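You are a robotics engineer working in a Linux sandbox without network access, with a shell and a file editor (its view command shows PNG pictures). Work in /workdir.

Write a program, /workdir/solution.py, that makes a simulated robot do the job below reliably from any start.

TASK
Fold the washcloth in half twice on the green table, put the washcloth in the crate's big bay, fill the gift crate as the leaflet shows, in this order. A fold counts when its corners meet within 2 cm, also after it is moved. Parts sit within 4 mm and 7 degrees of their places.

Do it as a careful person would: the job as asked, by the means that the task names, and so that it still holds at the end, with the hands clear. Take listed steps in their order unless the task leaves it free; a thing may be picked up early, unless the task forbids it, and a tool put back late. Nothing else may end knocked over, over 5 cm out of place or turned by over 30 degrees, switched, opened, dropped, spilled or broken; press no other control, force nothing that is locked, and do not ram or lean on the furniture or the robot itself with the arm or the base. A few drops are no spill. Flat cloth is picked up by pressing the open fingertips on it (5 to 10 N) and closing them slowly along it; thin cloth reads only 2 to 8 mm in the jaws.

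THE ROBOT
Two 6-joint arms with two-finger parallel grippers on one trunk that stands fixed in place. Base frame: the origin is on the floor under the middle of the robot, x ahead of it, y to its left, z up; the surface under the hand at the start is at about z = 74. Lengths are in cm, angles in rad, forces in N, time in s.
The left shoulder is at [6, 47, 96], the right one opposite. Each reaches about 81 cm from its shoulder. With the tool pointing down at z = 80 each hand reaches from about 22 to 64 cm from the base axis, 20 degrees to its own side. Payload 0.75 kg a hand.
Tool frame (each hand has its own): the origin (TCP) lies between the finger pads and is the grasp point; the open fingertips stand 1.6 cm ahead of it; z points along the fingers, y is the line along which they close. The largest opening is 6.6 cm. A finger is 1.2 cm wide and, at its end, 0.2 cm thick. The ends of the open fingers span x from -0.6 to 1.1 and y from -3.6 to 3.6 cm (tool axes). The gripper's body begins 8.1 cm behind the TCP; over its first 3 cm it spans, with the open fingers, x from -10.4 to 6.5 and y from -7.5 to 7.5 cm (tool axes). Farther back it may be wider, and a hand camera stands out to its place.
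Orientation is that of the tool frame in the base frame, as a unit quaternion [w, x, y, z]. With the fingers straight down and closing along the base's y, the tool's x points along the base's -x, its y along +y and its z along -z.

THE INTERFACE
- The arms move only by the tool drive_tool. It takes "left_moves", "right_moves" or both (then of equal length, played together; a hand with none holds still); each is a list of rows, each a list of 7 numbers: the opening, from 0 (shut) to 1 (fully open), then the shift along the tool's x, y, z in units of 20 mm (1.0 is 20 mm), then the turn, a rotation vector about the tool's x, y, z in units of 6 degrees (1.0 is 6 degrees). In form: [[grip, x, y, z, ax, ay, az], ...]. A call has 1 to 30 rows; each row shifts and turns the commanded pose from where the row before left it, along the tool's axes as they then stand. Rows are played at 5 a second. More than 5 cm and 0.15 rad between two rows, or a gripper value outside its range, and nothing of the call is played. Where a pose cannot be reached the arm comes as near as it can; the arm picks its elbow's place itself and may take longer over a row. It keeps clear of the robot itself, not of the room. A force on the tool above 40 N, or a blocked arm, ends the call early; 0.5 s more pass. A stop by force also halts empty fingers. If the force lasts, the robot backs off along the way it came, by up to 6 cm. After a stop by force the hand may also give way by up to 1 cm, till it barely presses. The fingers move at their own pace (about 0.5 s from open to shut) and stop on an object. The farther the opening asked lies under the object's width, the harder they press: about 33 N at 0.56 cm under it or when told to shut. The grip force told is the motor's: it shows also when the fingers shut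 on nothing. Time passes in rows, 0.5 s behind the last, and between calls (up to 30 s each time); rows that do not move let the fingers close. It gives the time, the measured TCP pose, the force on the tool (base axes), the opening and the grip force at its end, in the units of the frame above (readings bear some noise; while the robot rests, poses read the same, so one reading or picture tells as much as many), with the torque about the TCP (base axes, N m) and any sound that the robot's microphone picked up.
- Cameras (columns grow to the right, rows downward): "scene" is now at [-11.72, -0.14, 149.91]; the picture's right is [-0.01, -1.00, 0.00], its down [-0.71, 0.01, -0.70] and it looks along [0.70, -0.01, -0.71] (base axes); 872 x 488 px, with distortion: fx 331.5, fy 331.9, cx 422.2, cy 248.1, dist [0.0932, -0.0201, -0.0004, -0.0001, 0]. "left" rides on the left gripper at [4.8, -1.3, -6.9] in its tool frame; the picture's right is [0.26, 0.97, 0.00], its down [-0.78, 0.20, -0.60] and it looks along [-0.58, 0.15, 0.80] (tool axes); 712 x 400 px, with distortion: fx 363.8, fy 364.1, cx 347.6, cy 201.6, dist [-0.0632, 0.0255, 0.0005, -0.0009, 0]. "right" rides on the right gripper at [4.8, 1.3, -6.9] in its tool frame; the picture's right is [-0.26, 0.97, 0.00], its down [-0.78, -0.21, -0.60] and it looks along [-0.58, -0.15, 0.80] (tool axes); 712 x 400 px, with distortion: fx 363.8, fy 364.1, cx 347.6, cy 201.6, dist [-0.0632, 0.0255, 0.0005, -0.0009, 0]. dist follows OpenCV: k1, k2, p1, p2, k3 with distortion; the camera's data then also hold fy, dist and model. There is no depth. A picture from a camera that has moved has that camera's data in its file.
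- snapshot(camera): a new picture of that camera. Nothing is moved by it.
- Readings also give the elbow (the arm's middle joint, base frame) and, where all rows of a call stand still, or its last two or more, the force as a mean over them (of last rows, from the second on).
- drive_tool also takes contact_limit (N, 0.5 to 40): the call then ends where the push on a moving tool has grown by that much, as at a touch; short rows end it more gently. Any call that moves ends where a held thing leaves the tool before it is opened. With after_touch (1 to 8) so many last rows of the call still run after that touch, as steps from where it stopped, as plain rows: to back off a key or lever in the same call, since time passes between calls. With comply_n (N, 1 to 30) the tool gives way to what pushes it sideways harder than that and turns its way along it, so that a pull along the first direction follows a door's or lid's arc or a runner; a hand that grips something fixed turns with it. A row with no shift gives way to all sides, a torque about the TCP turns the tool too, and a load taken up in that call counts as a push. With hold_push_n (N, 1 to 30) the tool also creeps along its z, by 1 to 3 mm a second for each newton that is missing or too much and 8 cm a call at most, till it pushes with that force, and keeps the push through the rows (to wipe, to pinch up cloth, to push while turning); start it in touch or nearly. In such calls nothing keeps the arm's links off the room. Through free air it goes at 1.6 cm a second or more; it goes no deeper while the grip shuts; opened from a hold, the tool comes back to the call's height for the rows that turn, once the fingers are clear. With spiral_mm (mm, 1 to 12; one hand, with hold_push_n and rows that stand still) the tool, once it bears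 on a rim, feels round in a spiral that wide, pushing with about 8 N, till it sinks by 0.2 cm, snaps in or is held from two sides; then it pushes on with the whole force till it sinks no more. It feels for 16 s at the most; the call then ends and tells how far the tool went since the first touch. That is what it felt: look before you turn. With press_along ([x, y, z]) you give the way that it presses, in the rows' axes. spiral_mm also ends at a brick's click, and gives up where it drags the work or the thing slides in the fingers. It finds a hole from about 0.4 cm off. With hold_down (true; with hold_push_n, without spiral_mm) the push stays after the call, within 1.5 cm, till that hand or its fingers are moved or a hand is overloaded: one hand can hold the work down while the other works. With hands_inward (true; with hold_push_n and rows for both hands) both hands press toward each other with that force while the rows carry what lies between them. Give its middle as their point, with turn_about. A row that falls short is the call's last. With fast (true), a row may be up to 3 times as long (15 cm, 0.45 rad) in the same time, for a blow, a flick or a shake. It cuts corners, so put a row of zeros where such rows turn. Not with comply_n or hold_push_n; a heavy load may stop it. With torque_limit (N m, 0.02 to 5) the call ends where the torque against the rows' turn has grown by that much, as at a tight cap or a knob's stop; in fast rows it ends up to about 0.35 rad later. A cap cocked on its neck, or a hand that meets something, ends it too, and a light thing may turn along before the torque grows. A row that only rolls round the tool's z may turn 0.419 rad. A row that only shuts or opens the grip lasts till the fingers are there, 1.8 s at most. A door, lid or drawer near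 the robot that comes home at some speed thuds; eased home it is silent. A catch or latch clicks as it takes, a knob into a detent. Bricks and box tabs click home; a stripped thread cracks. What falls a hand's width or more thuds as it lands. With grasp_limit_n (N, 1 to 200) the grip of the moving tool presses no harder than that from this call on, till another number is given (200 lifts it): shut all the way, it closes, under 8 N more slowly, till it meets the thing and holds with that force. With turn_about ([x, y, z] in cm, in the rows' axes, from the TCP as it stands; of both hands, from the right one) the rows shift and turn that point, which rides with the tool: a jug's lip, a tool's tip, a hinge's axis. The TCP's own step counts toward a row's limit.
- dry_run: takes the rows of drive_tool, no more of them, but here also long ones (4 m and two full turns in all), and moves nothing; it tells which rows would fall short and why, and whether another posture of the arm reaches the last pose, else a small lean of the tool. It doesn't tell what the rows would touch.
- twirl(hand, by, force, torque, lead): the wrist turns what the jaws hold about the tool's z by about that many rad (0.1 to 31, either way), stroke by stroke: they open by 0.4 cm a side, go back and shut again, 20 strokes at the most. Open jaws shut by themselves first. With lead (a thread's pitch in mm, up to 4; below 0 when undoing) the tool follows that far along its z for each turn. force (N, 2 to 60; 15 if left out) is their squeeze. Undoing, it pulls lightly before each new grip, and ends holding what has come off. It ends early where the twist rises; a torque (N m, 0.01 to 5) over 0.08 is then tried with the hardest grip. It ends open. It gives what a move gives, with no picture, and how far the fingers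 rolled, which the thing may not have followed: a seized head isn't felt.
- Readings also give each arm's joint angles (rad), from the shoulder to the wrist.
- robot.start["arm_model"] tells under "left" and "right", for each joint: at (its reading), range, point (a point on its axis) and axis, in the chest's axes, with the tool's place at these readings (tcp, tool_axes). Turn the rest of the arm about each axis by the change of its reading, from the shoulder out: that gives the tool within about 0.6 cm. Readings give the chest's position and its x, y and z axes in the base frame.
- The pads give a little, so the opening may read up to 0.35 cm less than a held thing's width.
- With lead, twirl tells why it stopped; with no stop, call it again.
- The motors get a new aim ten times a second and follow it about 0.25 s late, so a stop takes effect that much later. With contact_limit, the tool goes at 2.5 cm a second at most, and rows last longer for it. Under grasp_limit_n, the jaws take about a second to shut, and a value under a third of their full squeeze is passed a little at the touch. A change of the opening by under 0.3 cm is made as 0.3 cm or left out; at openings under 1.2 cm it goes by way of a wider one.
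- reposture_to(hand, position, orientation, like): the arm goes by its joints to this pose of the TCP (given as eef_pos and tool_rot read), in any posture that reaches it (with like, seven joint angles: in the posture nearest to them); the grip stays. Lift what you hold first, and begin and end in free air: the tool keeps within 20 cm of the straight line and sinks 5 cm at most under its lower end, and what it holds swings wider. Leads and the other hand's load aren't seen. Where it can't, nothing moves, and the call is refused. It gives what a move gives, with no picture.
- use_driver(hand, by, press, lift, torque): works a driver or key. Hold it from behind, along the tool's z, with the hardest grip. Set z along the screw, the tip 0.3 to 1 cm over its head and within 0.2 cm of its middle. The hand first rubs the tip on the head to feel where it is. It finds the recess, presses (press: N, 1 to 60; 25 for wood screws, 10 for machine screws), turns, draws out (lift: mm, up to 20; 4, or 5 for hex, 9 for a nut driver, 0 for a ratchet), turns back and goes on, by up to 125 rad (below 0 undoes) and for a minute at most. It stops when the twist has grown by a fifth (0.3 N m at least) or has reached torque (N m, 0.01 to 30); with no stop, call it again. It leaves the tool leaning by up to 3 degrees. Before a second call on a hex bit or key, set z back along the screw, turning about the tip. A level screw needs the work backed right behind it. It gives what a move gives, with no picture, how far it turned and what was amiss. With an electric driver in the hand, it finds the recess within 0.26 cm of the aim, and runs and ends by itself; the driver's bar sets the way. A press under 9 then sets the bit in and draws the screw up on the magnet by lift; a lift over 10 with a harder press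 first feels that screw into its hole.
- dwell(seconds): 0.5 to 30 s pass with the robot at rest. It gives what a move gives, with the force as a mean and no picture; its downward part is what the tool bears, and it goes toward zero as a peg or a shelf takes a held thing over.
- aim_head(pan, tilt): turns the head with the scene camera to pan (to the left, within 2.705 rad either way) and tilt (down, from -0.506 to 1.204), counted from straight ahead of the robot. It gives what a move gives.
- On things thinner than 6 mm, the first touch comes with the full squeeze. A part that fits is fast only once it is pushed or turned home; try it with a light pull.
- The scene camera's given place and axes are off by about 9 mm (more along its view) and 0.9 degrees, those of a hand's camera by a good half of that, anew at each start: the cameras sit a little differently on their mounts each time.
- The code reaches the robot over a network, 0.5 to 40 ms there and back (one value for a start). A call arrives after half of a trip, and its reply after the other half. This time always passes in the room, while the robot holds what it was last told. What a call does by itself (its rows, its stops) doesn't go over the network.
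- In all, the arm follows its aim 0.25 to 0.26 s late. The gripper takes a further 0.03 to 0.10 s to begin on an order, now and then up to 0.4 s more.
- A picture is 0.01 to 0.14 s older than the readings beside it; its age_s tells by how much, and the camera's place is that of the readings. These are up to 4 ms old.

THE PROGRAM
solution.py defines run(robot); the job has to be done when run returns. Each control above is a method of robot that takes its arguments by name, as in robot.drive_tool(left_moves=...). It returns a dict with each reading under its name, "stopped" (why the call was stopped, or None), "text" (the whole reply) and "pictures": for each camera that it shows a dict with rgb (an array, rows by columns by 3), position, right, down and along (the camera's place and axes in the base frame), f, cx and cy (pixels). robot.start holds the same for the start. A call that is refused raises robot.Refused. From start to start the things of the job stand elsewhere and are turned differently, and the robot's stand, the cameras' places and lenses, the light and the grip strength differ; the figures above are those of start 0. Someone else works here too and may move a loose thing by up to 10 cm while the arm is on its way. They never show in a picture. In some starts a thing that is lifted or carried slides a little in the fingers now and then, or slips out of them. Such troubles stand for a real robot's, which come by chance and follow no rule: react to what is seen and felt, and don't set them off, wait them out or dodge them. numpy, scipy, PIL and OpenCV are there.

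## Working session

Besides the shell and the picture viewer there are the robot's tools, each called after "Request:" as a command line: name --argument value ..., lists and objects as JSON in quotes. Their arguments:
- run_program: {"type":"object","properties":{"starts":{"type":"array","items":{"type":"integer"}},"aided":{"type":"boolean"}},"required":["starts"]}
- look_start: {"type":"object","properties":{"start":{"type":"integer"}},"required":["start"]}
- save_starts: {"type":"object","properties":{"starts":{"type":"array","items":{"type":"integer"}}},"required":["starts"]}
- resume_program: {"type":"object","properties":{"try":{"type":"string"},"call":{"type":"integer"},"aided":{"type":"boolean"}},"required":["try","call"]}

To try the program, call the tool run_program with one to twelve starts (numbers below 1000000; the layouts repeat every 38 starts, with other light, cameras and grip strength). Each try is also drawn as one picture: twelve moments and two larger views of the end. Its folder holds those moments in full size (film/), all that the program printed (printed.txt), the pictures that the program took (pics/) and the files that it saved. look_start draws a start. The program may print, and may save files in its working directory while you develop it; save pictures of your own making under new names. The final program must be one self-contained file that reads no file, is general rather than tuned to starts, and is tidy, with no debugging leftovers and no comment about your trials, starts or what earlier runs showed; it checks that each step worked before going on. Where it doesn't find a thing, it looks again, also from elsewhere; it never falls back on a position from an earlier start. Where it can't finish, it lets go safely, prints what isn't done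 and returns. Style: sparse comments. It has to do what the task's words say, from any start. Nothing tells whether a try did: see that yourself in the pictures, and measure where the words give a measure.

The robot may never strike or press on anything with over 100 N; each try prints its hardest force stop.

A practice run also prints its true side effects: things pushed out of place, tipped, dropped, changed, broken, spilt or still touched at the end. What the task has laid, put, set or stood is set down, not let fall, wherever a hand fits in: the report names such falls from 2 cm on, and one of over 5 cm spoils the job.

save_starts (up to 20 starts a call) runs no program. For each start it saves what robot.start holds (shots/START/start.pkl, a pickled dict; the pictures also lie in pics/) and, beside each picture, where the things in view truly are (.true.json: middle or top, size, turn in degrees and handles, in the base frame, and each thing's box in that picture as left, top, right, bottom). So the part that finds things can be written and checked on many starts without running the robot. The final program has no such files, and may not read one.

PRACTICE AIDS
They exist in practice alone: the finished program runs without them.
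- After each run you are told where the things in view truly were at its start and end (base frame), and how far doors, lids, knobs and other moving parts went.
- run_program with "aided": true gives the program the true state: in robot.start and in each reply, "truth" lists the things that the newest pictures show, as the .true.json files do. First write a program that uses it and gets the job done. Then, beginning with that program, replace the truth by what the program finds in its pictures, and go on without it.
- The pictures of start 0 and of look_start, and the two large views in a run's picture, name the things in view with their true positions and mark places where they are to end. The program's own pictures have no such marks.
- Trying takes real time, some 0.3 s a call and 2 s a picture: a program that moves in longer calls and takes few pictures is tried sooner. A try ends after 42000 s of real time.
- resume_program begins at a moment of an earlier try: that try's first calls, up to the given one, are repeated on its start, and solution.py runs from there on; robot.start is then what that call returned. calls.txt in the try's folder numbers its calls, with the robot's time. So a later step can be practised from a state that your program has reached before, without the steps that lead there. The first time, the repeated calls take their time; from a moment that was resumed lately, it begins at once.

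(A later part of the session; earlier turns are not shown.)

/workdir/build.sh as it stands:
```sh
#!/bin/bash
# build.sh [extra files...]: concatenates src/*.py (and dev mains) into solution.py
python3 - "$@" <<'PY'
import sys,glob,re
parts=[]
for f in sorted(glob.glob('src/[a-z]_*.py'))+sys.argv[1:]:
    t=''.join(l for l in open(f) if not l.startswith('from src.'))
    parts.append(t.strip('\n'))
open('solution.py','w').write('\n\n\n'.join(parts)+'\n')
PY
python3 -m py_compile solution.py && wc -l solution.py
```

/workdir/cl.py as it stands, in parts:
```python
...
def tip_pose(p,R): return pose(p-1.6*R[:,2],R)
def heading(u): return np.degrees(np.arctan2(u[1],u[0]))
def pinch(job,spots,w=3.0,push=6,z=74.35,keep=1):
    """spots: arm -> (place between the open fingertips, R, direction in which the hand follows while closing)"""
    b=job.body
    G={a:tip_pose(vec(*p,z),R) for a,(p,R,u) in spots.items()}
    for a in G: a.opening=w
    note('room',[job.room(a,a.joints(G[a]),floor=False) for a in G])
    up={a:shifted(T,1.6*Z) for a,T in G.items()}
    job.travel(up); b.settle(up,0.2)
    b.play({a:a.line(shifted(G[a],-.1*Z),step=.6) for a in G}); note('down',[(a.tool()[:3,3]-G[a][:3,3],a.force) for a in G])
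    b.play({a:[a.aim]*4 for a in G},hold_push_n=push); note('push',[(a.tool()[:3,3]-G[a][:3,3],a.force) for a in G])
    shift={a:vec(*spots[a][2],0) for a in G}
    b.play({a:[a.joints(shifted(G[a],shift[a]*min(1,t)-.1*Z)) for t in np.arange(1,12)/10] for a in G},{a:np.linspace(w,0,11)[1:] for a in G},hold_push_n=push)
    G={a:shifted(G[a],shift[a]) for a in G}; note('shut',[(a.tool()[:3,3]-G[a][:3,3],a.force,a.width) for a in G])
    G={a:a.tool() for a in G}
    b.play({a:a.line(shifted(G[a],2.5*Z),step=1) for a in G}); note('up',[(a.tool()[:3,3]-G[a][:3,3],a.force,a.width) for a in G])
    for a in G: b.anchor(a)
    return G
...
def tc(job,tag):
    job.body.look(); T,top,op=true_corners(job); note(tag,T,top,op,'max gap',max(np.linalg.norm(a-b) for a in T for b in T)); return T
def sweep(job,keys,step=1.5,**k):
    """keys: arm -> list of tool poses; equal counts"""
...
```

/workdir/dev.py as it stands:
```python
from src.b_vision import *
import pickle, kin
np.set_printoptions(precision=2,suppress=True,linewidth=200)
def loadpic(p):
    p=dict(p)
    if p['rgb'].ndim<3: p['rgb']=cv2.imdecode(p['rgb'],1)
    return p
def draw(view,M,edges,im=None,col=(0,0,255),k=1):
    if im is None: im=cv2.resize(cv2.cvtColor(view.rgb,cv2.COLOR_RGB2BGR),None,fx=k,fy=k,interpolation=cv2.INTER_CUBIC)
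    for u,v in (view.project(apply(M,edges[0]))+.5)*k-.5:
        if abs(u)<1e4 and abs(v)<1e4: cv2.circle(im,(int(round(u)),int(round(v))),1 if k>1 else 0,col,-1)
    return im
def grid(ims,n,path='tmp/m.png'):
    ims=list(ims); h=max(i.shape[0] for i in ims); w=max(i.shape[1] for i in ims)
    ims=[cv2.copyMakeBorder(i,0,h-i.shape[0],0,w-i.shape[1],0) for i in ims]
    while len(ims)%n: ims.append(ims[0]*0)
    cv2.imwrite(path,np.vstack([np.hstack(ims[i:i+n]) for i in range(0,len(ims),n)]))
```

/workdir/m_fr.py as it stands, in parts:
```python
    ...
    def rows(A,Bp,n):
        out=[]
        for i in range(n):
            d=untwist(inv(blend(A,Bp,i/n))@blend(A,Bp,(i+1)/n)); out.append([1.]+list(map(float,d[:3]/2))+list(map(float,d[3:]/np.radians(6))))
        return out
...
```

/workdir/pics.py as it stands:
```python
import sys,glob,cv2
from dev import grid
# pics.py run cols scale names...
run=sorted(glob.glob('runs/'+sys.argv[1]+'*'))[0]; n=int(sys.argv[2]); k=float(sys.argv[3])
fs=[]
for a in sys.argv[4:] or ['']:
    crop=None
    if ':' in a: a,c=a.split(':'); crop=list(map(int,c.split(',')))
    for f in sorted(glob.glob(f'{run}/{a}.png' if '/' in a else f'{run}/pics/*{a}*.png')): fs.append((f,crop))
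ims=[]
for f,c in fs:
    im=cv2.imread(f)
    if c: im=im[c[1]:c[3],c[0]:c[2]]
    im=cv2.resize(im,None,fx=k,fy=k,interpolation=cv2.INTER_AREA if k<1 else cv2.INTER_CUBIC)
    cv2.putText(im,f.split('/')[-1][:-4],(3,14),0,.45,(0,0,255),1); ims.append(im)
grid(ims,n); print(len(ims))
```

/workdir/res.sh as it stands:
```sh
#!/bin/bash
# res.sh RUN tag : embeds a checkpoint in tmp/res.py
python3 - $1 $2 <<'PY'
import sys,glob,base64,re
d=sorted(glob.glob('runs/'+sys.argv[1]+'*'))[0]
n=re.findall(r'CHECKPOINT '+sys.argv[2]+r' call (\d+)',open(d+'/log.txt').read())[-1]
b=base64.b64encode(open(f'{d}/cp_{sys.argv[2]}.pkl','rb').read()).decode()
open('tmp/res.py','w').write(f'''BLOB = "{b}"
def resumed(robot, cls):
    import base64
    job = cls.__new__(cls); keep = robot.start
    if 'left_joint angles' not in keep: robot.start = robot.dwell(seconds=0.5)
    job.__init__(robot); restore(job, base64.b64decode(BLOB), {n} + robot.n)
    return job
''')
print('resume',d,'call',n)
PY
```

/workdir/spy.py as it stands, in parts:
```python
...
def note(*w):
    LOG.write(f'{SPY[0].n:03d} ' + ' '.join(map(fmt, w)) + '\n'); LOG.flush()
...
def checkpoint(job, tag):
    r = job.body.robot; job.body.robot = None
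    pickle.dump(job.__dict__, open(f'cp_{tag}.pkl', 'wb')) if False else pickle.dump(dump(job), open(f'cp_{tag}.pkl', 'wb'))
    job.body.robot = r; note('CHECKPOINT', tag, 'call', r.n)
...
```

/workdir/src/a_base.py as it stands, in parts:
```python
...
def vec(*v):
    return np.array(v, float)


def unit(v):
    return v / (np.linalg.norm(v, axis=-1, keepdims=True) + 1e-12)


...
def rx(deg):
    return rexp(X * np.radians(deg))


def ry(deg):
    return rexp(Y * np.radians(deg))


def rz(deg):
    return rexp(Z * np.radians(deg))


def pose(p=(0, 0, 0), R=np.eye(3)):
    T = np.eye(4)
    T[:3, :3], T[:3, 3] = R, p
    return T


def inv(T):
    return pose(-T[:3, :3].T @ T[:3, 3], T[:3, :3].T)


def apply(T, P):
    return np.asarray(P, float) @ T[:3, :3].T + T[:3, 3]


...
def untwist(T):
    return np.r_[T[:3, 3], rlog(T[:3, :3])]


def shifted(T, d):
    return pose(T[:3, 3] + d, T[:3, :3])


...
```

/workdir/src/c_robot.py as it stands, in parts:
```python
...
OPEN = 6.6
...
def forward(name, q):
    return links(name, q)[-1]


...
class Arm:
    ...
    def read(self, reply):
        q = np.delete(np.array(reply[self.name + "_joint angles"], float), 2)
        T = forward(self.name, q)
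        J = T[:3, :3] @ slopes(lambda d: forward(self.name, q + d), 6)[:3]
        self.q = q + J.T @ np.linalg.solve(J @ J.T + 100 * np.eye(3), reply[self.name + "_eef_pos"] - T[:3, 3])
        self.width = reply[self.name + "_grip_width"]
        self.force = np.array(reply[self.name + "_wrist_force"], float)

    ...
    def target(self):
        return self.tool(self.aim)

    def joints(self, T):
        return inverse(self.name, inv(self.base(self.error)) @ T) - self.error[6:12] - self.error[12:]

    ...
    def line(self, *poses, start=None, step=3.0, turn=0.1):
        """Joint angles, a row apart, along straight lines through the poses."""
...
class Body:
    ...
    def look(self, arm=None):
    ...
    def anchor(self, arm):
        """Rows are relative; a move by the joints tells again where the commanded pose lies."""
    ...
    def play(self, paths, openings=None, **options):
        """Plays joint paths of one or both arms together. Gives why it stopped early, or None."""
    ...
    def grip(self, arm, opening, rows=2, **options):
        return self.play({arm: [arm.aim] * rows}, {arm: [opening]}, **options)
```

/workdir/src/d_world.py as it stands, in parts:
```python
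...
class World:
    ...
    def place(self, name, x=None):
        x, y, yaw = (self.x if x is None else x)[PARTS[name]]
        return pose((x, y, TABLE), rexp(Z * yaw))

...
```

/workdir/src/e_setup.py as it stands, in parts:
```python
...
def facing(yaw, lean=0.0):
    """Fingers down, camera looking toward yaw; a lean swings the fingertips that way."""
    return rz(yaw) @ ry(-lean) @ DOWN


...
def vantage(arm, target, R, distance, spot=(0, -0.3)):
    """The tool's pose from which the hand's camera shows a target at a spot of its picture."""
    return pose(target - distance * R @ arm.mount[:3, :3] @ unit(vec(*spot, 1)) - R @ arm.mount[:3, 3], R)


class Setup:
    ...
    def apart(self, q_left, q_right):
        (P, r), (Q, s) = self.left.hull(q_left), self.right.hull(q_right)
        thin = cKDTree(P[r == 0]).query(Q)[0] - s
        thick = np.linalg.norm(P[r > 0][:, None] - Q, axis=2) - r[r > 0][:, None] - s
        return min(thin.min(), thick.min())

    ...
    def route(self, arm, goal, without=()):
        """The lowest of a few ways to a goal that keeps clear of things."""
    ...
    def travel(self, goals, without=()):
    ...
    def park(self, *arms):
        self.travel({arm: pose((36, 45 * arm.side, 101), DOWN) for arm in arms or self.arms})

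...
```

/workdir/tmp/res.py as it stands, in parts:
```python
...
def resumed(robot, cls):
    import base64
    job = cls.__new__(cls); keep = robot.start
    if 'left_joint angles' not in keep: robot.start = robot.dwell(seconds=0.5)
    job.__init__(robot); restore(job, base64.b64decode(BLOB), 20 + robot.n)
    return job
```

View /workdir/tmp/m.png

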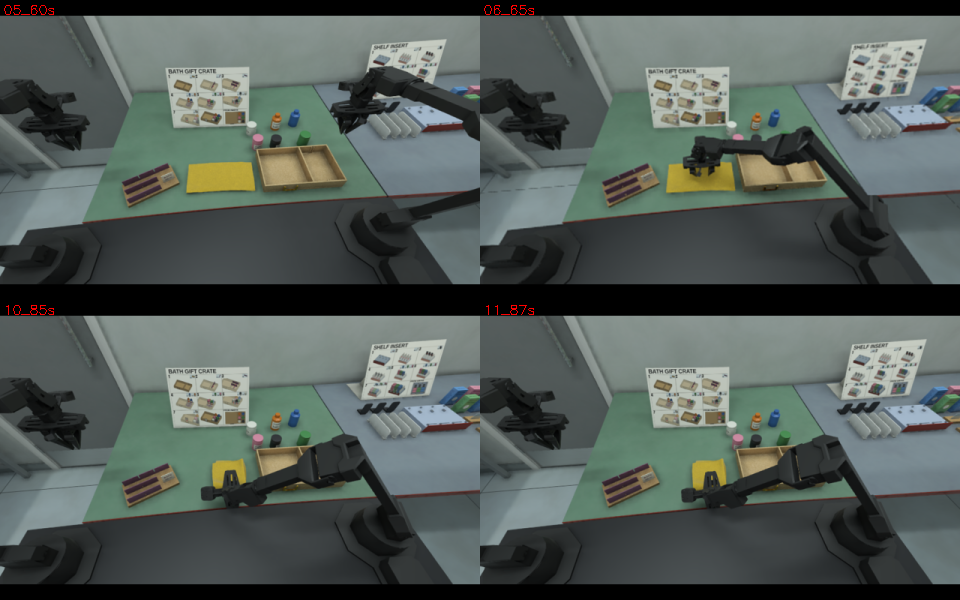

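```bash
cd /workdir
cat > m9.py <<'E'
@guarded
def run(robot):
    job=resumed(robot,Setup); b=job.body; w=job.world; L,R=job.arms
    T=tc(job,'start'); edge=4.0; o=5.5
    m=T.mean(0)[:2]-(edge,-0.7); Rs={R:facing(0,5)}
    G=pinch(job,{R:(m,Rs[R],(0,0))},o,7,z=74.6)
    tc(job,'pinched')
    K=w.place('crate'); wall=apply(K,(0,17.1,0))[1]; yt=wall+8
    def at(*v): return {R:[tip_pose(vec(x,y,74.3+h),rx(t)@facing(0,5)) for x,y,h,t in v]}
    sweep(job,at((m[0],m[1]+3,10,5),(39,yt+19,15,20)),2.0); tc(job,'hang'); b.look(R)
    sweep(job,at((39,yt+9.5,11,20))); tc(job,'touch')
    sweep(job,at((39,yt,1.2,22))); tc(job,'laid'); b.look(R)
    b.grip(R,3.0); tc(job,'open'); b.look(R); b.grip(R,0); note(R.width)
    checkpoint(job,'fold2')
    x=K[0,3]+7.4-edge
    sweep(job,at((x,wall+3,7,10),(x,wall-2,7,5),(x,wall-7,3,5))); tc(job,'rim')
    sweep(job,at((x,wall-16,2.2,10))); tc(job,'in')
    b.play({R:[R.aim]*2+R.line(R.target()@pose(-8*Z),step=1.5)},{R:[2,2.6]}); b.look(R); job.park(R); tc(job,'put')
    job.travel({R:vantage(R,vec(K[0,3]+7,wall-3,75),facing(-90,-10),16)}); b.look(R)
E
./res.sh 018 fold1; ./build.sh spy.py tmp/res.py cl.py m9.py
```

```text
resume runs/018_start5 call 44
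1130 solution.py
```

Request:
resume_program --try "runs/018_start5" --call 44 --aided true

```text
start 5: the program ran to its end; ended at 97 s after 34 calls; force stops 0; side effects: none; picture: runs/019_start5/film.png
truly, at the start (base frame, cm): washcloth middle [46.5, 0.1, 74.4], its own corners [[31.6, 14.8, 74.3], [31.6, -14.6, 74.3], [60.8, -14.4, 74.4], [61.4, 14.6, 74.3]], 99% lying open; green table top [65.5, -8.0, 74.0], turned -90.0 degrees; crate's big bay top [38.3, -28.3, 74.6], turned -90.0 degrees; long divider middle [40.1, 31.7, 76.5], turned -64.0 degrees; short divider middle [34.6, 32.6, 76.5], turned -64.0 degrees; short divider middle [30.6, 30.7, 76.5], turned -64.0 degrees; gift card middle [37.2, 22.3, 77.2], turned -64.0 degrees; bath oil bottle middle [67.8, -32.3, 78.9], turned -82.0 degrees; bath foam bottle middle [69.7, -42.9, 78.9], turned 36.0 degrees; bath salt jar middle [53.9, -19.5, 77.7], turned -65.0 degrees; body scrub jar middle [54.1, -43.2, 77.7], turned 61.0 degrees; body butter jar middle [64.9, -18.2, 77.2], turned -180.0 degrees; clay mask jar middle [53.9, -28.8, 77.2], turned -22.0 degrees; divider rack middle [36.0, 29.8, 74.7], turned -64.0 degrees; gift crate middle [38.0, -35.0, 76.6], turned -90.0 degrees
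truly, at the end (base frame, cm): washcloth middle [40.2, -27.7, 75.8], its own corners [[47.3, -22.2, 76.8], [47.4, -19.5, 75.2], [47.6, -22.6, 76.3], [47.3, -22.1, 77.4]], 28% lying open; green table top [65.5, -8.0, 74.0], turned -90.0 degrees; crate's big bay top [38.3, -28.3, 74.6], turned -90.0 degrees; long divider middle [40.1, 31.7, 76.5], turned -64.0 degrees; short divider middle [34.6, 32.6, 76.5], turned -64.0 degrees; short divider middle [30.6, 30.7, 76.5], turned -64.0 degrees; gift card middle [37.2, 22.3, 77.2], turned -64.0 degrees; bath oil bottle middle [67.8, -32.3, 78.9], turned -82.0 degrees; bath foam bottle middle [69.7, -42.9, 78.9], turned 36.0 degrees; bath salt jar middle [53.9, -19.5, 77.7], turned -65.0 degrees; body scrub jar middle [54.1, -43.2, 77.7], turned 61.0 degrees; body butter jar middle [64.9, -18.2, 77.2], turned -180.0 degrees; clay mask jar middle [53.9, -28.8, 77.2], turned -22.0 degrees; gift crate middle [38.0, -35.0, 76.6], turned -90.0 degrees; divider rack middle [36.0, 29.8, 74.7], turned -64.0 degrees; gift leaflet middle [81.0, 2.7, 87.3], turned -92.0 degrees
```

```bash
cd /workdir; grep -v room runs/019_start5/log.txt | cut -c1-230; python3 pics.py 019 4 1.3 scene:340,130,580,330; cp tmp/m.png tmp/m1.png;  python3 pics.py 019 3 0.6 right
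```

```text
045 start [[ 44.7  14.4  74.3] [ 43.4 -15.2  74.4] [ 43.8 -15.1  75. ] [ 45.2  14.5  74.9]] 75.30 0.52 max gap 29.76
051 down (([0.1  0.12 0.44] [1.  0.9 2.1]))
052 push (([ 0.16  0.14 -0.03] [-4.  -6.5  8.8]))
053 shut (([ 0.29  0.38 -0.05] [-1.6 -3.2  8. ] 0.90))
054 up (([0.17 0.09 1.75] [ 4.8  8.1 -2.1] 0.74))
056 pinched [[ 45.5  12.5  74.3] [ 44.7 -12.9  74.4] [ 45.1 -12.5  74.9] [ 46.   12.5  74.9]] 78.60 0.44 max gap 25.44
057 sweep (0) None (([38.98  8.88 89.08] 0.74))
058 hang [[44.  11.8 77.1] [44.4 10.3 74.3] [45.   9.1 76.4] [44.3 12.5 78.1]] 90.80 0.13 max gap 4.39
060 sweep (0) None (([39.07 -0.69 85.08] 0.74))
061 touch [[45.   4.4 75.2] [45.   6.8 74.3] [45.8  2.9 74.3] [45.5  4.  75.7]] 86.80 0.16 max gap 3.98
062 sweep (0) None (([39.12 -9.94 75.77] 0.74))
063 laid [[44.6  1.5 75.5] [44.1  4.2 74.3] [45.9  0.6 74.3] [45.3  1.  76. ]] 77.80 0.25 max gap 4.02
066 open [[44.7  1.7 75.5] [44.2  4.4 74.3] [45.9  0.8 74.3] [45.4  1.2 76. ]] 77.50 0.26 max gap 3.98
068 0.82
068 CHECKPOINT fold2 call 68
069 sweep (0) None (([ 41.8  -24.96  77.59] 0.78))
070 rim [[ 48.6 -17.4  81.1] [ 48.9 -14.9  79.1] [ 49.5 -18.1  80.4] [ 49.  -17.5  81.7]] 81.70 0.20 max gap 3.68
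071 sweep (0) None (([ 41.83 -33.67  76.51] 0.78))
072 in [[ 47.2 -22.2  76.8] [ 47.4 -19.6  75.2] [ 47.6 -22.6  76.3] [ 47.2 -22.1  77.4]] 78.70 0.26 max gap 3.34
076 put [[ 47.3 -22.2  76.8] [ 47.4 -19.5  75.2] [ 47.6 -22.6  76.3] [ 47.3 -22.1  77.4]] 78.30 0.28 max gap 3.41
10
5
```

View /workdir/tmp/m1.png

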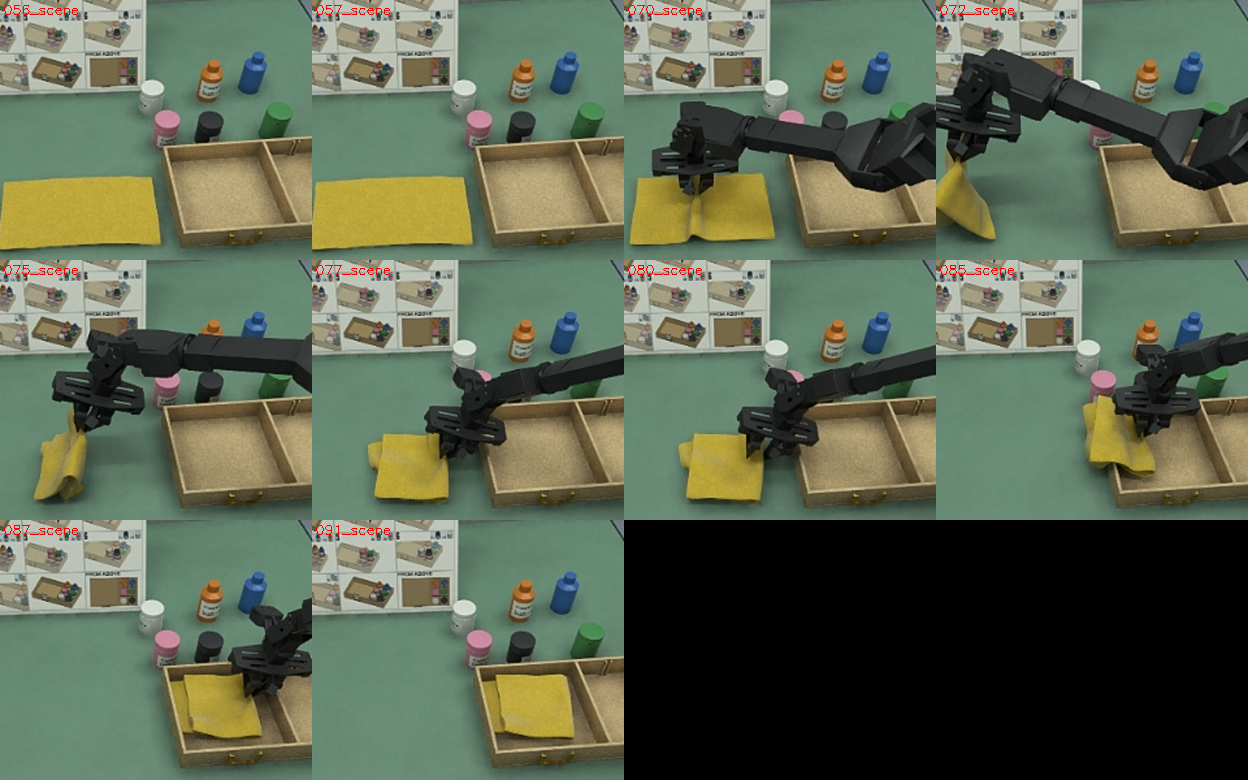

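```bash
cd /workdir
python3 pics.py 019 2 0.9 right
```

```text
5
```

View /workdir/tmp/m.png

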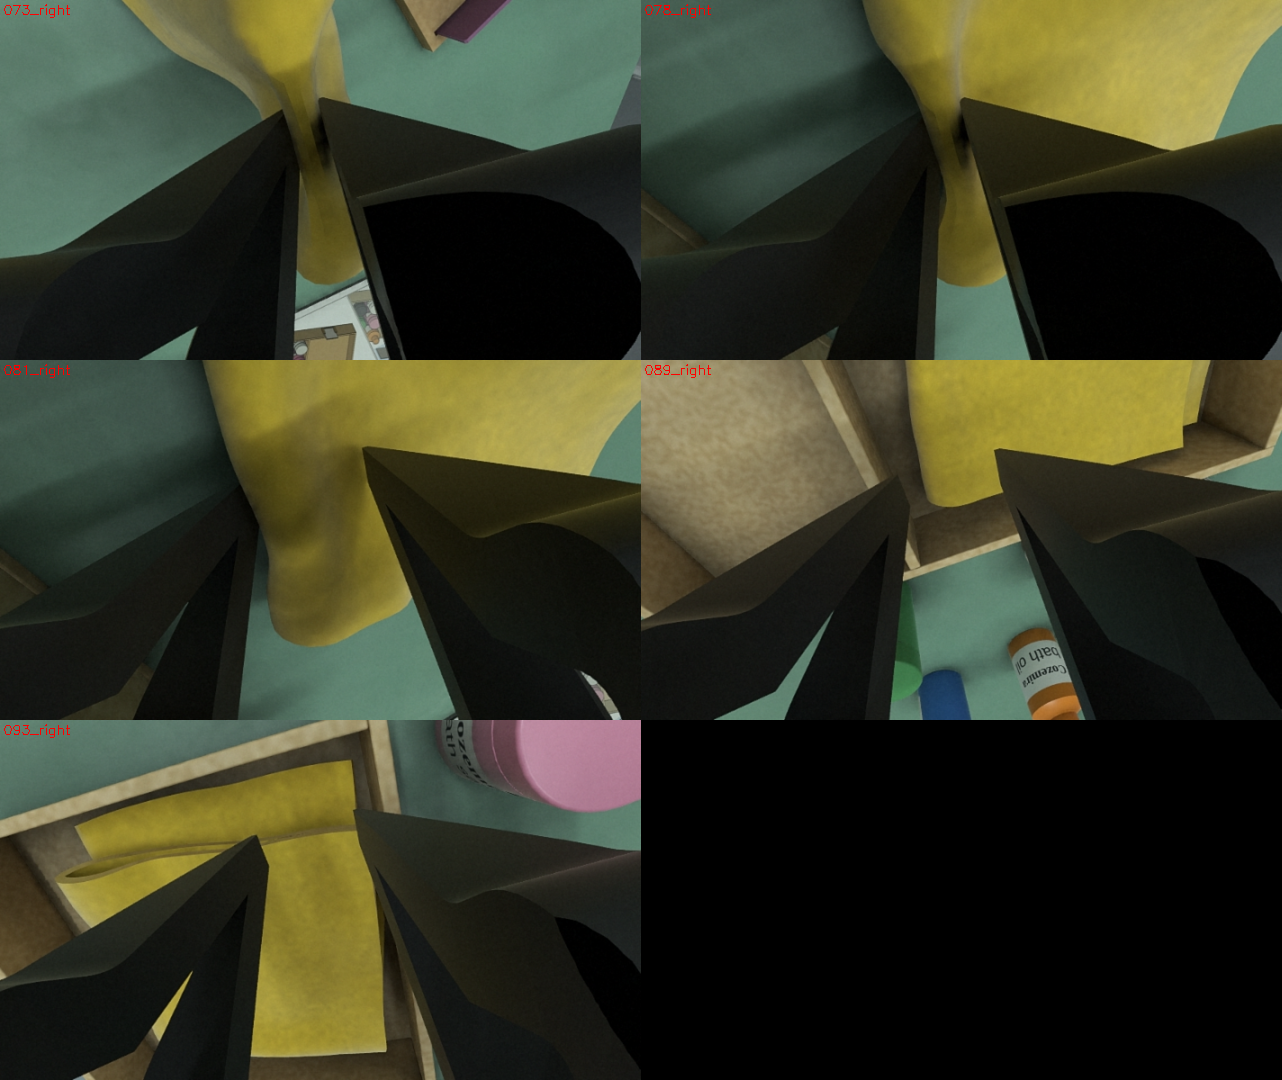

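```bash
cd /workdir
python3 - <<'E'
s=open('/workdir/cl.py').read()
s=s.replace("G={a:tip_pose(vec(*p,z),R) for a,(p,R,u) in spots.items()}","G={a:tip_pose(vec(*p,z+max(0,-.88*R[2,0],.3*R[2,0])),R) for a,(p,R,u) in spots.items()}")
open('/workdir/cl.py','w').write(s)
E
cat > m10.py <<'E'
@guarded
def run(robot):
    job=resumed(robot,Setup); b=job.body; w=job.world; L,R=job.arms
    T=tc(job,'start'); o=5.0
    e=T.mean(0)[:2]+(0,.6); gap=10.6; far=e-(2.2,0); near=far-(gap,0); c=(far+near)/2
    Rs={R:facing(0,0),L:facing(0,30)}
    for a in (L,R): a.opening=o
    note('apart',job.apart(L.joints(tip_pose(vec(*near,75),Rs[L])),R.joints(tip_pose(vec(*far,75),Rs[R]))))
    job.travel({R:tip_pose(vec(*far,78),Rs[R])})
    G=pinch(job,{R:(far,Rs[R],(0,0)),L:(near,Rs[L],(0,0))},o,7,z=74.7)
    tc(job,'pinched')
    def at(*v): return {a:[tip_pose(vec(x,y,74.3+h)+rz(-psi)@X*(-a.side*gap/2),ry(-t)@facing(-psi,l if a is L else l-32)) for x,y,h,psi,t,l in v] for a in (L,R)}
    sweep(job,at((*c,6,0,0,30),(c[0]+1,c[1],14.5,15,0,28),(c[0]+5,0,14.5,50,5,22),(51,0,14.5,90,15,16)),2.0); tc(job,'hang'); b.look(L)
    sweep(job,at((43,0,11,90,22,16))); tc(job,'touch')
    sweep(job,at((33.5,0,1.3,90,30,16))); tc(job,'laid'); b.look(L)
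    b.play({a:[a.aim]*2 for a in G},{a:[2.8] for a in G}); tc(job,'open'); b.look(L)
    checkpoint(job,'fold2')
E
./build.sh spy.py tmp/res.py cl.py m10.py
```

```text
1128 solution.py
```

Request:
resume_program --try "runs/018_start5" --call 44 --aided true

```text
start 5: the program ran to its end; ended at 67 s after 3 calls; force stops 0; side effects: none; picture: runs/020_start5/film.png
truly, at the start (base frame, cm): washcloth middle [46.5, 0.1, 74.4], its own corners [[31.6, 14.8, 74.3], [31.6, -14.6, 74.3], [60.8, -14.4, 74.4], [61.4, 14.6, 74.3]], 99% lying open; green table top [65.5, -8.0, 74.0], turned -90.0 degrees; crate's big bay top [38.3, -28.3, 74.6], turned -90.0 degrees; long divider middle [40.1, 31.7, 76.5], turned -64.0 degrees; short divider middle [34.6, 32.6, 76.5], turned -64.0 degrees; short divider middle [30.6, 30.7, 76.5], turned -64.0 degrees; gift card middle [37.2, 22.3, 77.2], turned -64.0 degrees; bath oil bottle middle [67.8, -32.3, 78.9], turned -82.0 degrees; bath foam bottle middle [69.7, -42.9, 78.9], turned 36.0 degrees; bath salt jar middle [53.9, -19.5, 77.7], turned -65.0 degrees; body scrub jar middle [54.1, -43.2, 77.7], turned 61.0 degrees; body butter jar middle [64.9, -18.2, 77.2], turned -180.0 degrees; clay mask jar middle [53.9, -28.8, 77.2], turned -22.0 degrees; divider rack middle [36.0, 29.8, 74.7], turned -64.0 degrees; gift crate middle [38.0, -35.0, 76.6], turned -90.0 degrees
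truly, at the end (base frame, cm): washcloth middle [37.6, -0.2, 74.6], its own corners [[44.7, 14.4, 74.3], [43.4, -15.2, 74.4], [43.8, -15.1, 75.0], [45.2, 14.5, 74.9]], 52% lying open; crate's big bay top [38.3, -28.3, 74.6], turned -90.0 degrees; long divider middle [40.1, 31.7, 76.5], turned -64.0 degrees; short divider middle [34.6, 32.6, 76.5], turned -64.0 degrees; short divider middle [30.6, 30.7, 76.5], turned -64.0 degrees; gift card middle [37.2, 22.3, 77.2], turned -64.0 degrees; bath oil bottle middle [67.8, -32.3, 78.9], turned -82.0 degrees; bath foam bottle middle [69.7, -42.9, 78.9], turned 36.0 degrees; bath salt jar middle [53.9, -19.5, 77.7], turned -65.0 degrees; body scrub jar middle [54.1, -43.2, 77.7], turned 61.0 degrees; body butter jar middle [64.9, -18.2, 77.2], turned -180.0 degrees; clay mask jar middle [53.9, -28.8, 77.2], turned -22.0 degrees; divider rack middle [36.0, 29.8, 74.7], turned -64.0 degrees; gift crate middle [38.0, -35.0, 76.6], turned -90.0 degrees; gift leaflet middle [81.0, 2.7, 87.3], turned -92.0 degrees
:(near,Rs[L],(0,0))},o,7,z=74.7)
  File "solution.py", line 1077, in pinch
    job.travel(up); b.settle(up,0.2)
    ~~~~~~~~~~^^^^
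  File "solution.py", line 926, in travel
    raise Trouble(f"an arm was stopped on its way ({stopped})")
<run_path>.Trouble: an arm was stopped on its way (fell short)
```

```bash
cd /workdir; cat runs/020_start5/log.txt | cut -c1-230; python3 pics.py 020 3 1.3 scene:260,130,590,330; cp tmp/m.png tmp/m1.png;  python3 pics.py 020 3 0.6 left
```

```text
045 start [[ 44.7  14.4  74.3] [ 43.4 -15.2  74.4] [ 43.8 -15.1  75. ] [ 45.2  14.5  74.9]] 75.30 0.52 max gap 29.76
045 apart 2.10
046 room (3.00 3.00)
Traceback (most recent call last):
  File "solution.py", line 1020, in run
    try: f(SPY[0])
         ~^^^^^^^^
  File "solution.py", line 1121, in run
    G=pinch(job,{R:(far,Rs[R],(0,0)),L:(near,Rs[L],(0,0))},o,7,z=74.7)
  File "solution.py", line 1077, in pinch
    job.travel(up); b.settle(up,0.2)
    ~~~~~~~~~~^^^^
  File "solution.py", line 926, in travel
    raise Trouble(f"an arm was stopped on its way ({stopped})")
<run_path>.Trouble: an arm was stopped on its way (fell short)
2Traceback (most recent call last):
  File "/workdir/pics.py", line 16, in <module>
    grid(ims,n); print(len(ims))
    ~~~~^^^^^^^
  File "/workdir/dev.py", line 14, in grid
    ims=list(ims); h=max(i.shape[0] for i in ims); w=max(i.shape[1] for i in ims)
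                     ~~~^^^^^^^^^^^^^^^^^^^^^^^^^
ValueError: max() iterable argument is empty
```

View /workdir/tmp/m1.png

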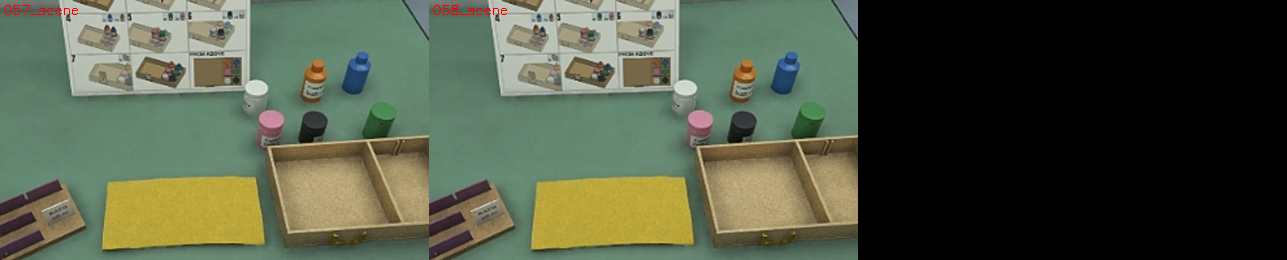

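```bash
cd /workdir && cat >> cl.py <<'E'
def dry(job,keys):
    moves={}
    for a,Ts in keys.items():
        A=a.command; rows=[]
        for T in Ts:
            B=forward(a.name,a.joints(T)); d=untwist(inv(A)@B); A=B
            rows.append(np.r_[a.opening/OPEN,d[:3]/2,d[3:]/np.radians(6)].tolist())
        moves[a.name+'_moves']=rows
    return job.body.robot.dry_run(**moves)
E
cat > m11.py <<'E'
@guarded
def run(robot):
    job=resumed(robot,Setup); b=job.body; w=job.world; L,R=job.arms
    for a in job.arms: a.opening=5; b.anchor(a)
    def go(x,gap,lr,ll,z=80,yr=0,yl=0):
        F,N=tip_pose(vec(x,-3,z),facing(yr,lr)),tip_pose(vec(x-gap,-3,z),facing(yl,ll))
        r=dry(job,{R:[shifted(F,vec(0,-20,0)),F],L:[shifted(N,vec(0,22,0)),N]})
        note(x,gap,lr,ll,z,'apart',job.apart(L.joints(N),R.joints(F)),str(r['text']).replace('\n',' | ')[:600])
    go(42.3,10.6,0,30,77)
    go(42.3,10.6,0,30,90)
    go(42.3,13,0,30,90)
    go(42.3,10.6,0,40,90)
    go(42.3,10.6,0,30,90,0,180)
E
./build.sh spy.py tmp/res.py cl.py m11.py; python3 pics.py 020 2 1 film/11*
```

```text
1133 solution.py
1
```

Request:
resume_program --try "runs/018_start5" --call 44 --aided false

```text
start 5: the program ran to its end; ended at 61 s after 7 calls; force stops 0; side effects: none; picture: runs/021_start5/film.png
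truly, at the start (base frame, cm): washcloth middle [46.5, 0.1, 74.4], its own corners [[31.6, 14.8, 74.3], [31.6, -14.6, 74.3], [60.8, -14.4, 74.4], [61.4, 14.6, 74.3]], 99% lying open; green table top [65.5, -8.0, 74.0], turned -90.0 degrees; crate's big bay top [38.3, -28.3, 74.6], turned -90.0 degrees; long divider middle [40.1, 31.7, 76.5], turned -64.0 degrees; short divider middle [34.6, 32.6, 76.5], turned -64.0 degrees; short divider middle [30.6, 30.7, 76.5], turned -64.0 degrees; gift card middle [37.2, 22.3, 77.2], turned -64.0 degrees; bath oil bottle middle [67.8, -32.3, 78.9], turned -82.0 degrees; bath foam bottle middle [69.7, -42.9, 78.9], turned 36.0 degrees; bath salt jar middle [53.9, -19.5, 77.7], turned -65.0 degrees; body scrub jar middle [54.1, -43.2, 77.7], turned 61.0 degrees; body butter jar middle [64.9, -18.2, 77.2], turned -180.0 degrees; clay mask jar middle [53.9, -28.8, 77.2], turned -22.0 degrees; divider rack middle [36.0, 29.8, 74.7], turned -64.0 degrees; gift crate middle [38.0, -35.0, 76.6], turned -90.0 degrees
truly, at the end (base frame, cm): washcloth middle [37.6, -0.2, 74.6], its own corners [[44.7, 14.4, 74.3], [43.4, -15.2, 74.4], [43.8, -15.1, 75.0], [45.2, 14.5, 74.9]], 52% lying open; green table top [65.5, -8.0, 74.0], turned -90.0 degrees; crate's big bay top [38.3, -28.3, 74.6], turned -90.0 degrees; long divider middle [40.1, 31.7, 76.5], turned -64.0 degrees; short divider middle [34.6, 32.6, 76.5], turned -64.0 degrees; short divider middle [30.6, 30.7, 76.5], turned -64.0 degrees; gift card middle [37.2, 22.3, 77.2], turned -64.0 degrees; bath oil bottle middle [67.8, -32.3, 78.9], turned -82.0 degrees; bath foam bottle middle [69.7, -42.9, 78.9], turned 36.0 degrees; bath salt jar middle [53.9, -19.5, 77.7],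 turned -65.0 degrees; body scrub jar middle [54.1, -43.2, 77.7], turned 61.0 degrees; body butter jar middle [64.9, -18.2, 77.2], turned -180.0 degrees; clay mask jar middle [53.9, -28.8, 77.2], turned -22.0 degrees; gift crate middle [38.0, -35.0, 76.6], turned -90.0 degrees; divider rack middle [36.0, 29.8, 74.7], turned -64.0 degrees
```

```bash
cd /workdir; cat runs/021_start5/log.txt | cut -c1-700; cat runs/021_start5/times.txt
```

```text
047 42.30 10.60 0 30 77 apart 2.10 every row is in reach
048 42.30 10.60 0 30 90 apart 1.64 every row is in reach
049 42.30 13 0 30 90 apart 3.49 every row is in reach
050 42.30 10.60 0 40 90 apart 3.81 every row is in reach
051 42.30 10.60 0 30 90 apart -6.78 left hand would fall short: row 2 (row 2: the arm would meet the other arm; short by 3.3 cm and 0.0 rad; another posture of the arm reaches the last pose) | right hand would fall short: row 2 (row 2: the arm would meet the other arm; short by 3.1 cm and 0.0 rad; another posture of the arm reaches the last pose)
45 reposture_to 60.3 1.7 4917
46 reposture_to 61.0 1.6 4918
47 dry_run 0.0 0.2 4919
48 dry_run 0.0 0.3 4919
49 dry_run 0.0 0.3 4919
50 dry_run 0.0 0.2 4919
51 dry_run 0.0 0.5 4920
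```

View /workdir/tmp/m.png

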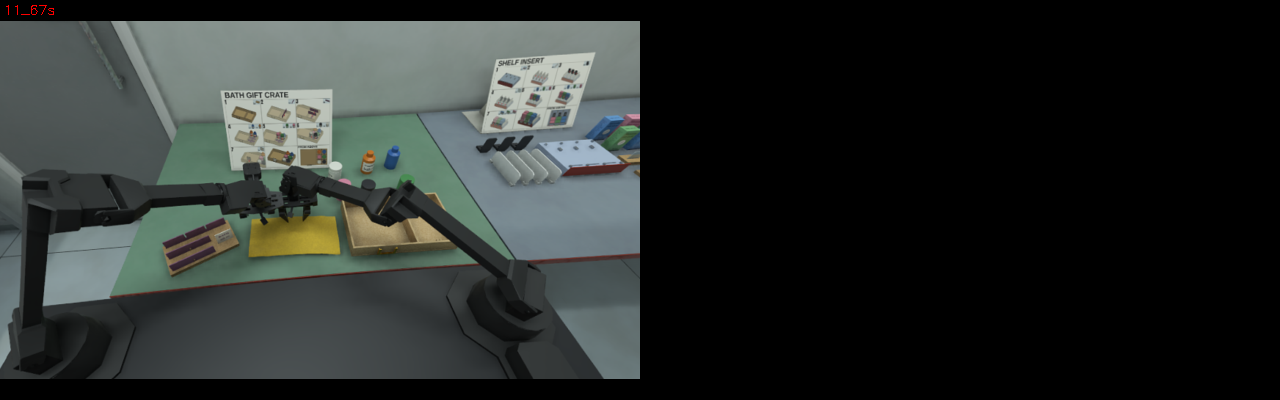

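```bash
cd /workdir
python3 - <<'E'
s=open('/workdir/m10.py').read()
s=s.replace("    job.travel({R:tip_pose(vec(*far,78),Rs[R])})\n","""    job.travel({R:tip_pose(vec(*far,82)-8*Y,Rs[R]),L:tip_pose(vec(*near,82)+10*Y+X,Rs[L])})
    sweep(job,{R:[tip_pose(vec(*far,77),Rs[R])],L:[tip_pose(vec(*near,77.4),Rs[L])]},3)
""").replace("Rs={R:facing(0,0),L:facing(0,30)}","Rs={R:facing(0,0),L:facing(0,32)}").replace("(*c,6,0,0,30)","(*c,6,0,0,32)").replace("14.5,15,0,28","14.5,15,0,32").replace("50,5,22","50,5,26").replace("l-32","l-34").replace(",16)",",17)")
open('/workdir/m10.py','w').write(s)
E
./build.sh spy.py tmp/res.py cl.py m10.py
```

```text
1138 solution.py
```

Request:
resume_program --try "runs/018_start5" --call 44 --aided true

```text
start 5: the program ran to its end; ended at 87 s after 26 calls; force stops 0; side effects: face cloth is still touched; picture: runs/022_start5/film.png
truly, at the start (base frame, cm): washcloth middle [46.5, 0.1, 74.4], its own corners [[31.6, 14.8, 74.3], [31.6, -14.6, 74.3], [60.8, -14.4, 74.4], [61.4, 14.6, 74.3]], 99% lying open; green table top [65.5, -8.0, 74.0], turned -90.0 degrees; crate's big bay top [38.3, -28.3, 74.6], turned -90.0 degrees; long divider middle [40.1, 31.7, 76.5], turned -64.0 degrees; short divider middle [34.6, 32.6, 76.5], turned -64.0 degrees; short divider middle [30.6, 30.7, 76.5], turned -64.0 degrees; gift card middle [37.2, 22.3, 77.2], turned -64.0 degrees; bath oil bottle middle [67.8, -32.3, 78.9], turned -82.0 degrees; bath foam bottle middle [69.7, -42.9, 78.9], turned 36.0 degrees; bath salt jar middle [53.9, -19.5, 77.7], turned -65.0 degrees; body scrub jar middle [54.1, -43.2, 77.7], turned 61.0 degrees; body butter jar middle [64.9, -18.2, 77.2], turned -180.0 degrees; clay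 mask jar middle [53.9, -28.8, 77.2], turned -22.0 degrees; divider rack middle [36.0, 29.8, 74.7], turned -64.0 degrees; gift crate middle [38.0, -35.0, 76.6], turned -90.0 degrees
truly, at the end (base frame, cm): washcloth middle [40.7, -1.0, 75.9], its own corners [[45.9, -9.1, 75.3], [46.2, -6.2, 74.3], [46.3, -7.7, 74.7], [45.2, -9.9, 75.6]], 23% lying open; green table top [65.5, -8.0, 74.0], turned -90.0 degrees; crate's big bay top [38.3, -28.3, 74.6], turned -90.0 degrees; long divider middle [40.1, 31.7, 76.5], turned -64.0 degrees; short divider middle [34.6, 32.6, 76.5], turned -64.0 degrees; short divider middle [30.6, 30.7, 76.5], turned -64.0 degrees; bath oil bottle middle [67.8, -32.3, 78.9], turned -82.0 degrees; bath foam bottle middle [69.7, -42.9, 78.9], turned 36.0 degrees; bath salt jar middle [53.9, -19.5, 77.7], turned -65.0 degrees; body scrub jar middle [54.1, -43.2, 77.7], turned 61.0 degrees; body butter jar middle [64.9, -18.2, 77.2], turned -180.0 degrees; clay mask jar middle [53.9, -28.8, 77.2], turned -22.0 degrees; divider rack middle [36.0, 29.8, 74.7], turned -64.0 degrees; gift crate middle [38.0, -35.0, 76.6], turned -90.0 degrees; gift leaflet middle [81.0, 2.7, 87.3], turned -92.0 degrees
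```

```bash
cd /workdir; cat runs/022_start5/log.txt | cut -c1-230; python3 pics.py 022 3 1.3 scene:260,130,590,330; cp tmp/m.png tmp/m1.png;  python3 pics.py 022 3 0.6 left
```

```text
045 start [[ 44.7  14.4  74.3] [ 43.4 -15.2  74.4] [ 43.8 -15.1  75. ] [ 45.2  14.5  74.9]] 75.30 0.52 max gap 29.76
045 apart 2.56
047 sweep (1 0) None (([41.77  0.26 77.12] 4.95) ([31.4   0.08 77.48] 4.99))
047 room (3.00 3.00)
053 down (([0.01 0.03 0.21] [-1.1 -0.3  1.7]) ([ 0.08 -0.03  0.11] [-0.7  2.6  1.6]))
054 push (([ 0.11  0.1  -0.18] [-4.2 -4.7  9.9]) ([ 0.43 -0.42 -0.26] [-2.1  4.9  7.5]))
055 shut (([ 0.17  0.4  -0.24] [5.1 8.  8.2] 0.94) ([ 0.84 -0.71 -0.29] [-2.2  2.5 10.2] 0.74))
056 up (([ 0.07 -0.    2.07] [ 3.   4.2 -1.8] 0.94) ([0.77 0.13 1.06] [ 0.3 -2.4 -2.2] 0.70))
059 pinched [[ 44.8  12.4  74.4] [ 44.8 -12.9  74.4] [ 45.2 -12.5  75. ] [ 45.3  12.4  75. ]] 78.50 0.44 max gap 25.31
060 sweep (0 10) None (([50.88  5.2  88.98] 0.66) ([50.59 -4.95 88.57] 0.78))
061 hang [[52.6 -7.7 77.2] [47.5 -6.  74.3] [48.3 -7.2 75.6] [54.9 -7.7 78. ]] 90.40 0.11 max gap 8.45
063 sweep (0 0) None (([42.75  5.17 85.33] 0.62) ([42.75 -5.05 85.23] 0.78))
064 touch [[47.  -9.1 75.5] [46.7 -6.3 74.3] [47.4 -7.7 74.7] [46.5 -9.8 76.1]] 86.90 0.15 max gap 3.94
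065 sweep (0 3) fell short (([36.24  5.02 78.82] 0.62) ([36.84 -4.94 79.6 ] 0.78))
066 laid [[45.8 -9.1 75.4] [46.1 -6.2 74.3] [46.2 -7.8 74.8] [45.  -9.9 75.7]] 81.30 0.22 max gap 4.11
069 open [[45.9 -9.1 75.3] [46.2 -6.2 74.3] [46.3 -7.7 74.7] [45.2 -9.9 75.6]] 80.80 0.23 max gap 4.05
070 CHECKPOINT fold2 call 70
7
3
```

View /workdir/tmp/m1.png

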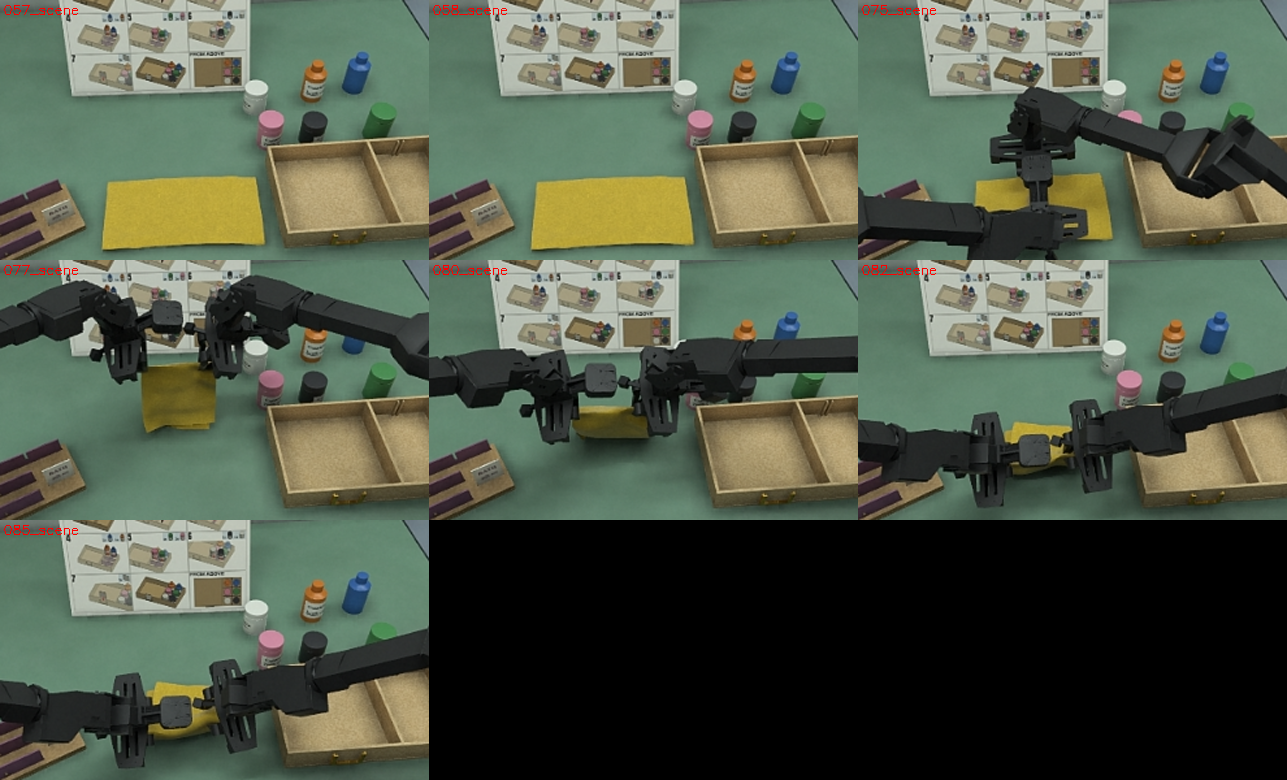

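```bash
cd /workdir
cat > m12.py <<'E'
@guarded
def run(robot):
    job=resumed(robot,Setup); b=job.body; w=job.world; L,R=job.arms
    T=tc(job,'start'); note(robot.truth['washcloth']); o=5.5
    u=unit((T[0]+T[3]-T[1]-T[2])[:2]); yaw=heading(u)-90; Q=rz(yaw)[:2,:2]
    m=T.mean(0)[:2]+Q@(-7.0,0.3); Rs={R:facing(yaw,0)}
    job.travel({L:vantage(L,vec(38,8,82),facing(-110,35),28)})
    G=pinch(job,{R:(m,Rs[R],(0,0))},o,7,z=74.7)
    tc(job,'pinched')
    yt=-9.5
    def at(*v): return {R:[tip_pose(vec(x,y,74.3+h),rx(t)@facing(0,0)) for x,y,h,t in v]}
    sweep(job,at((m[0],m[1],17.5,0)),2.0); tc(job,'hang'); b.look(L)
    checkpoint(job,'hang')
    for t0,t1 in ((25,25),(50,30)):
        sweep(job,at((m[0],m[1],17.5,t0/2),(36,yt+22,16,t0)),2.5); tc(job,'hang'); b.look(L)
        sweep(job,at((36,yt+9,11,t0))); tc(job,'touch'); b.look(L)
        sweep(job,at((36,yt,1.3,t1))); tc(job,'laid'); b.look(L)
    checkpoint(job,'laid')
E
./build.sh spy.py tmp/res.py cl.py m12.py
```

```text
1138 solution.py
```

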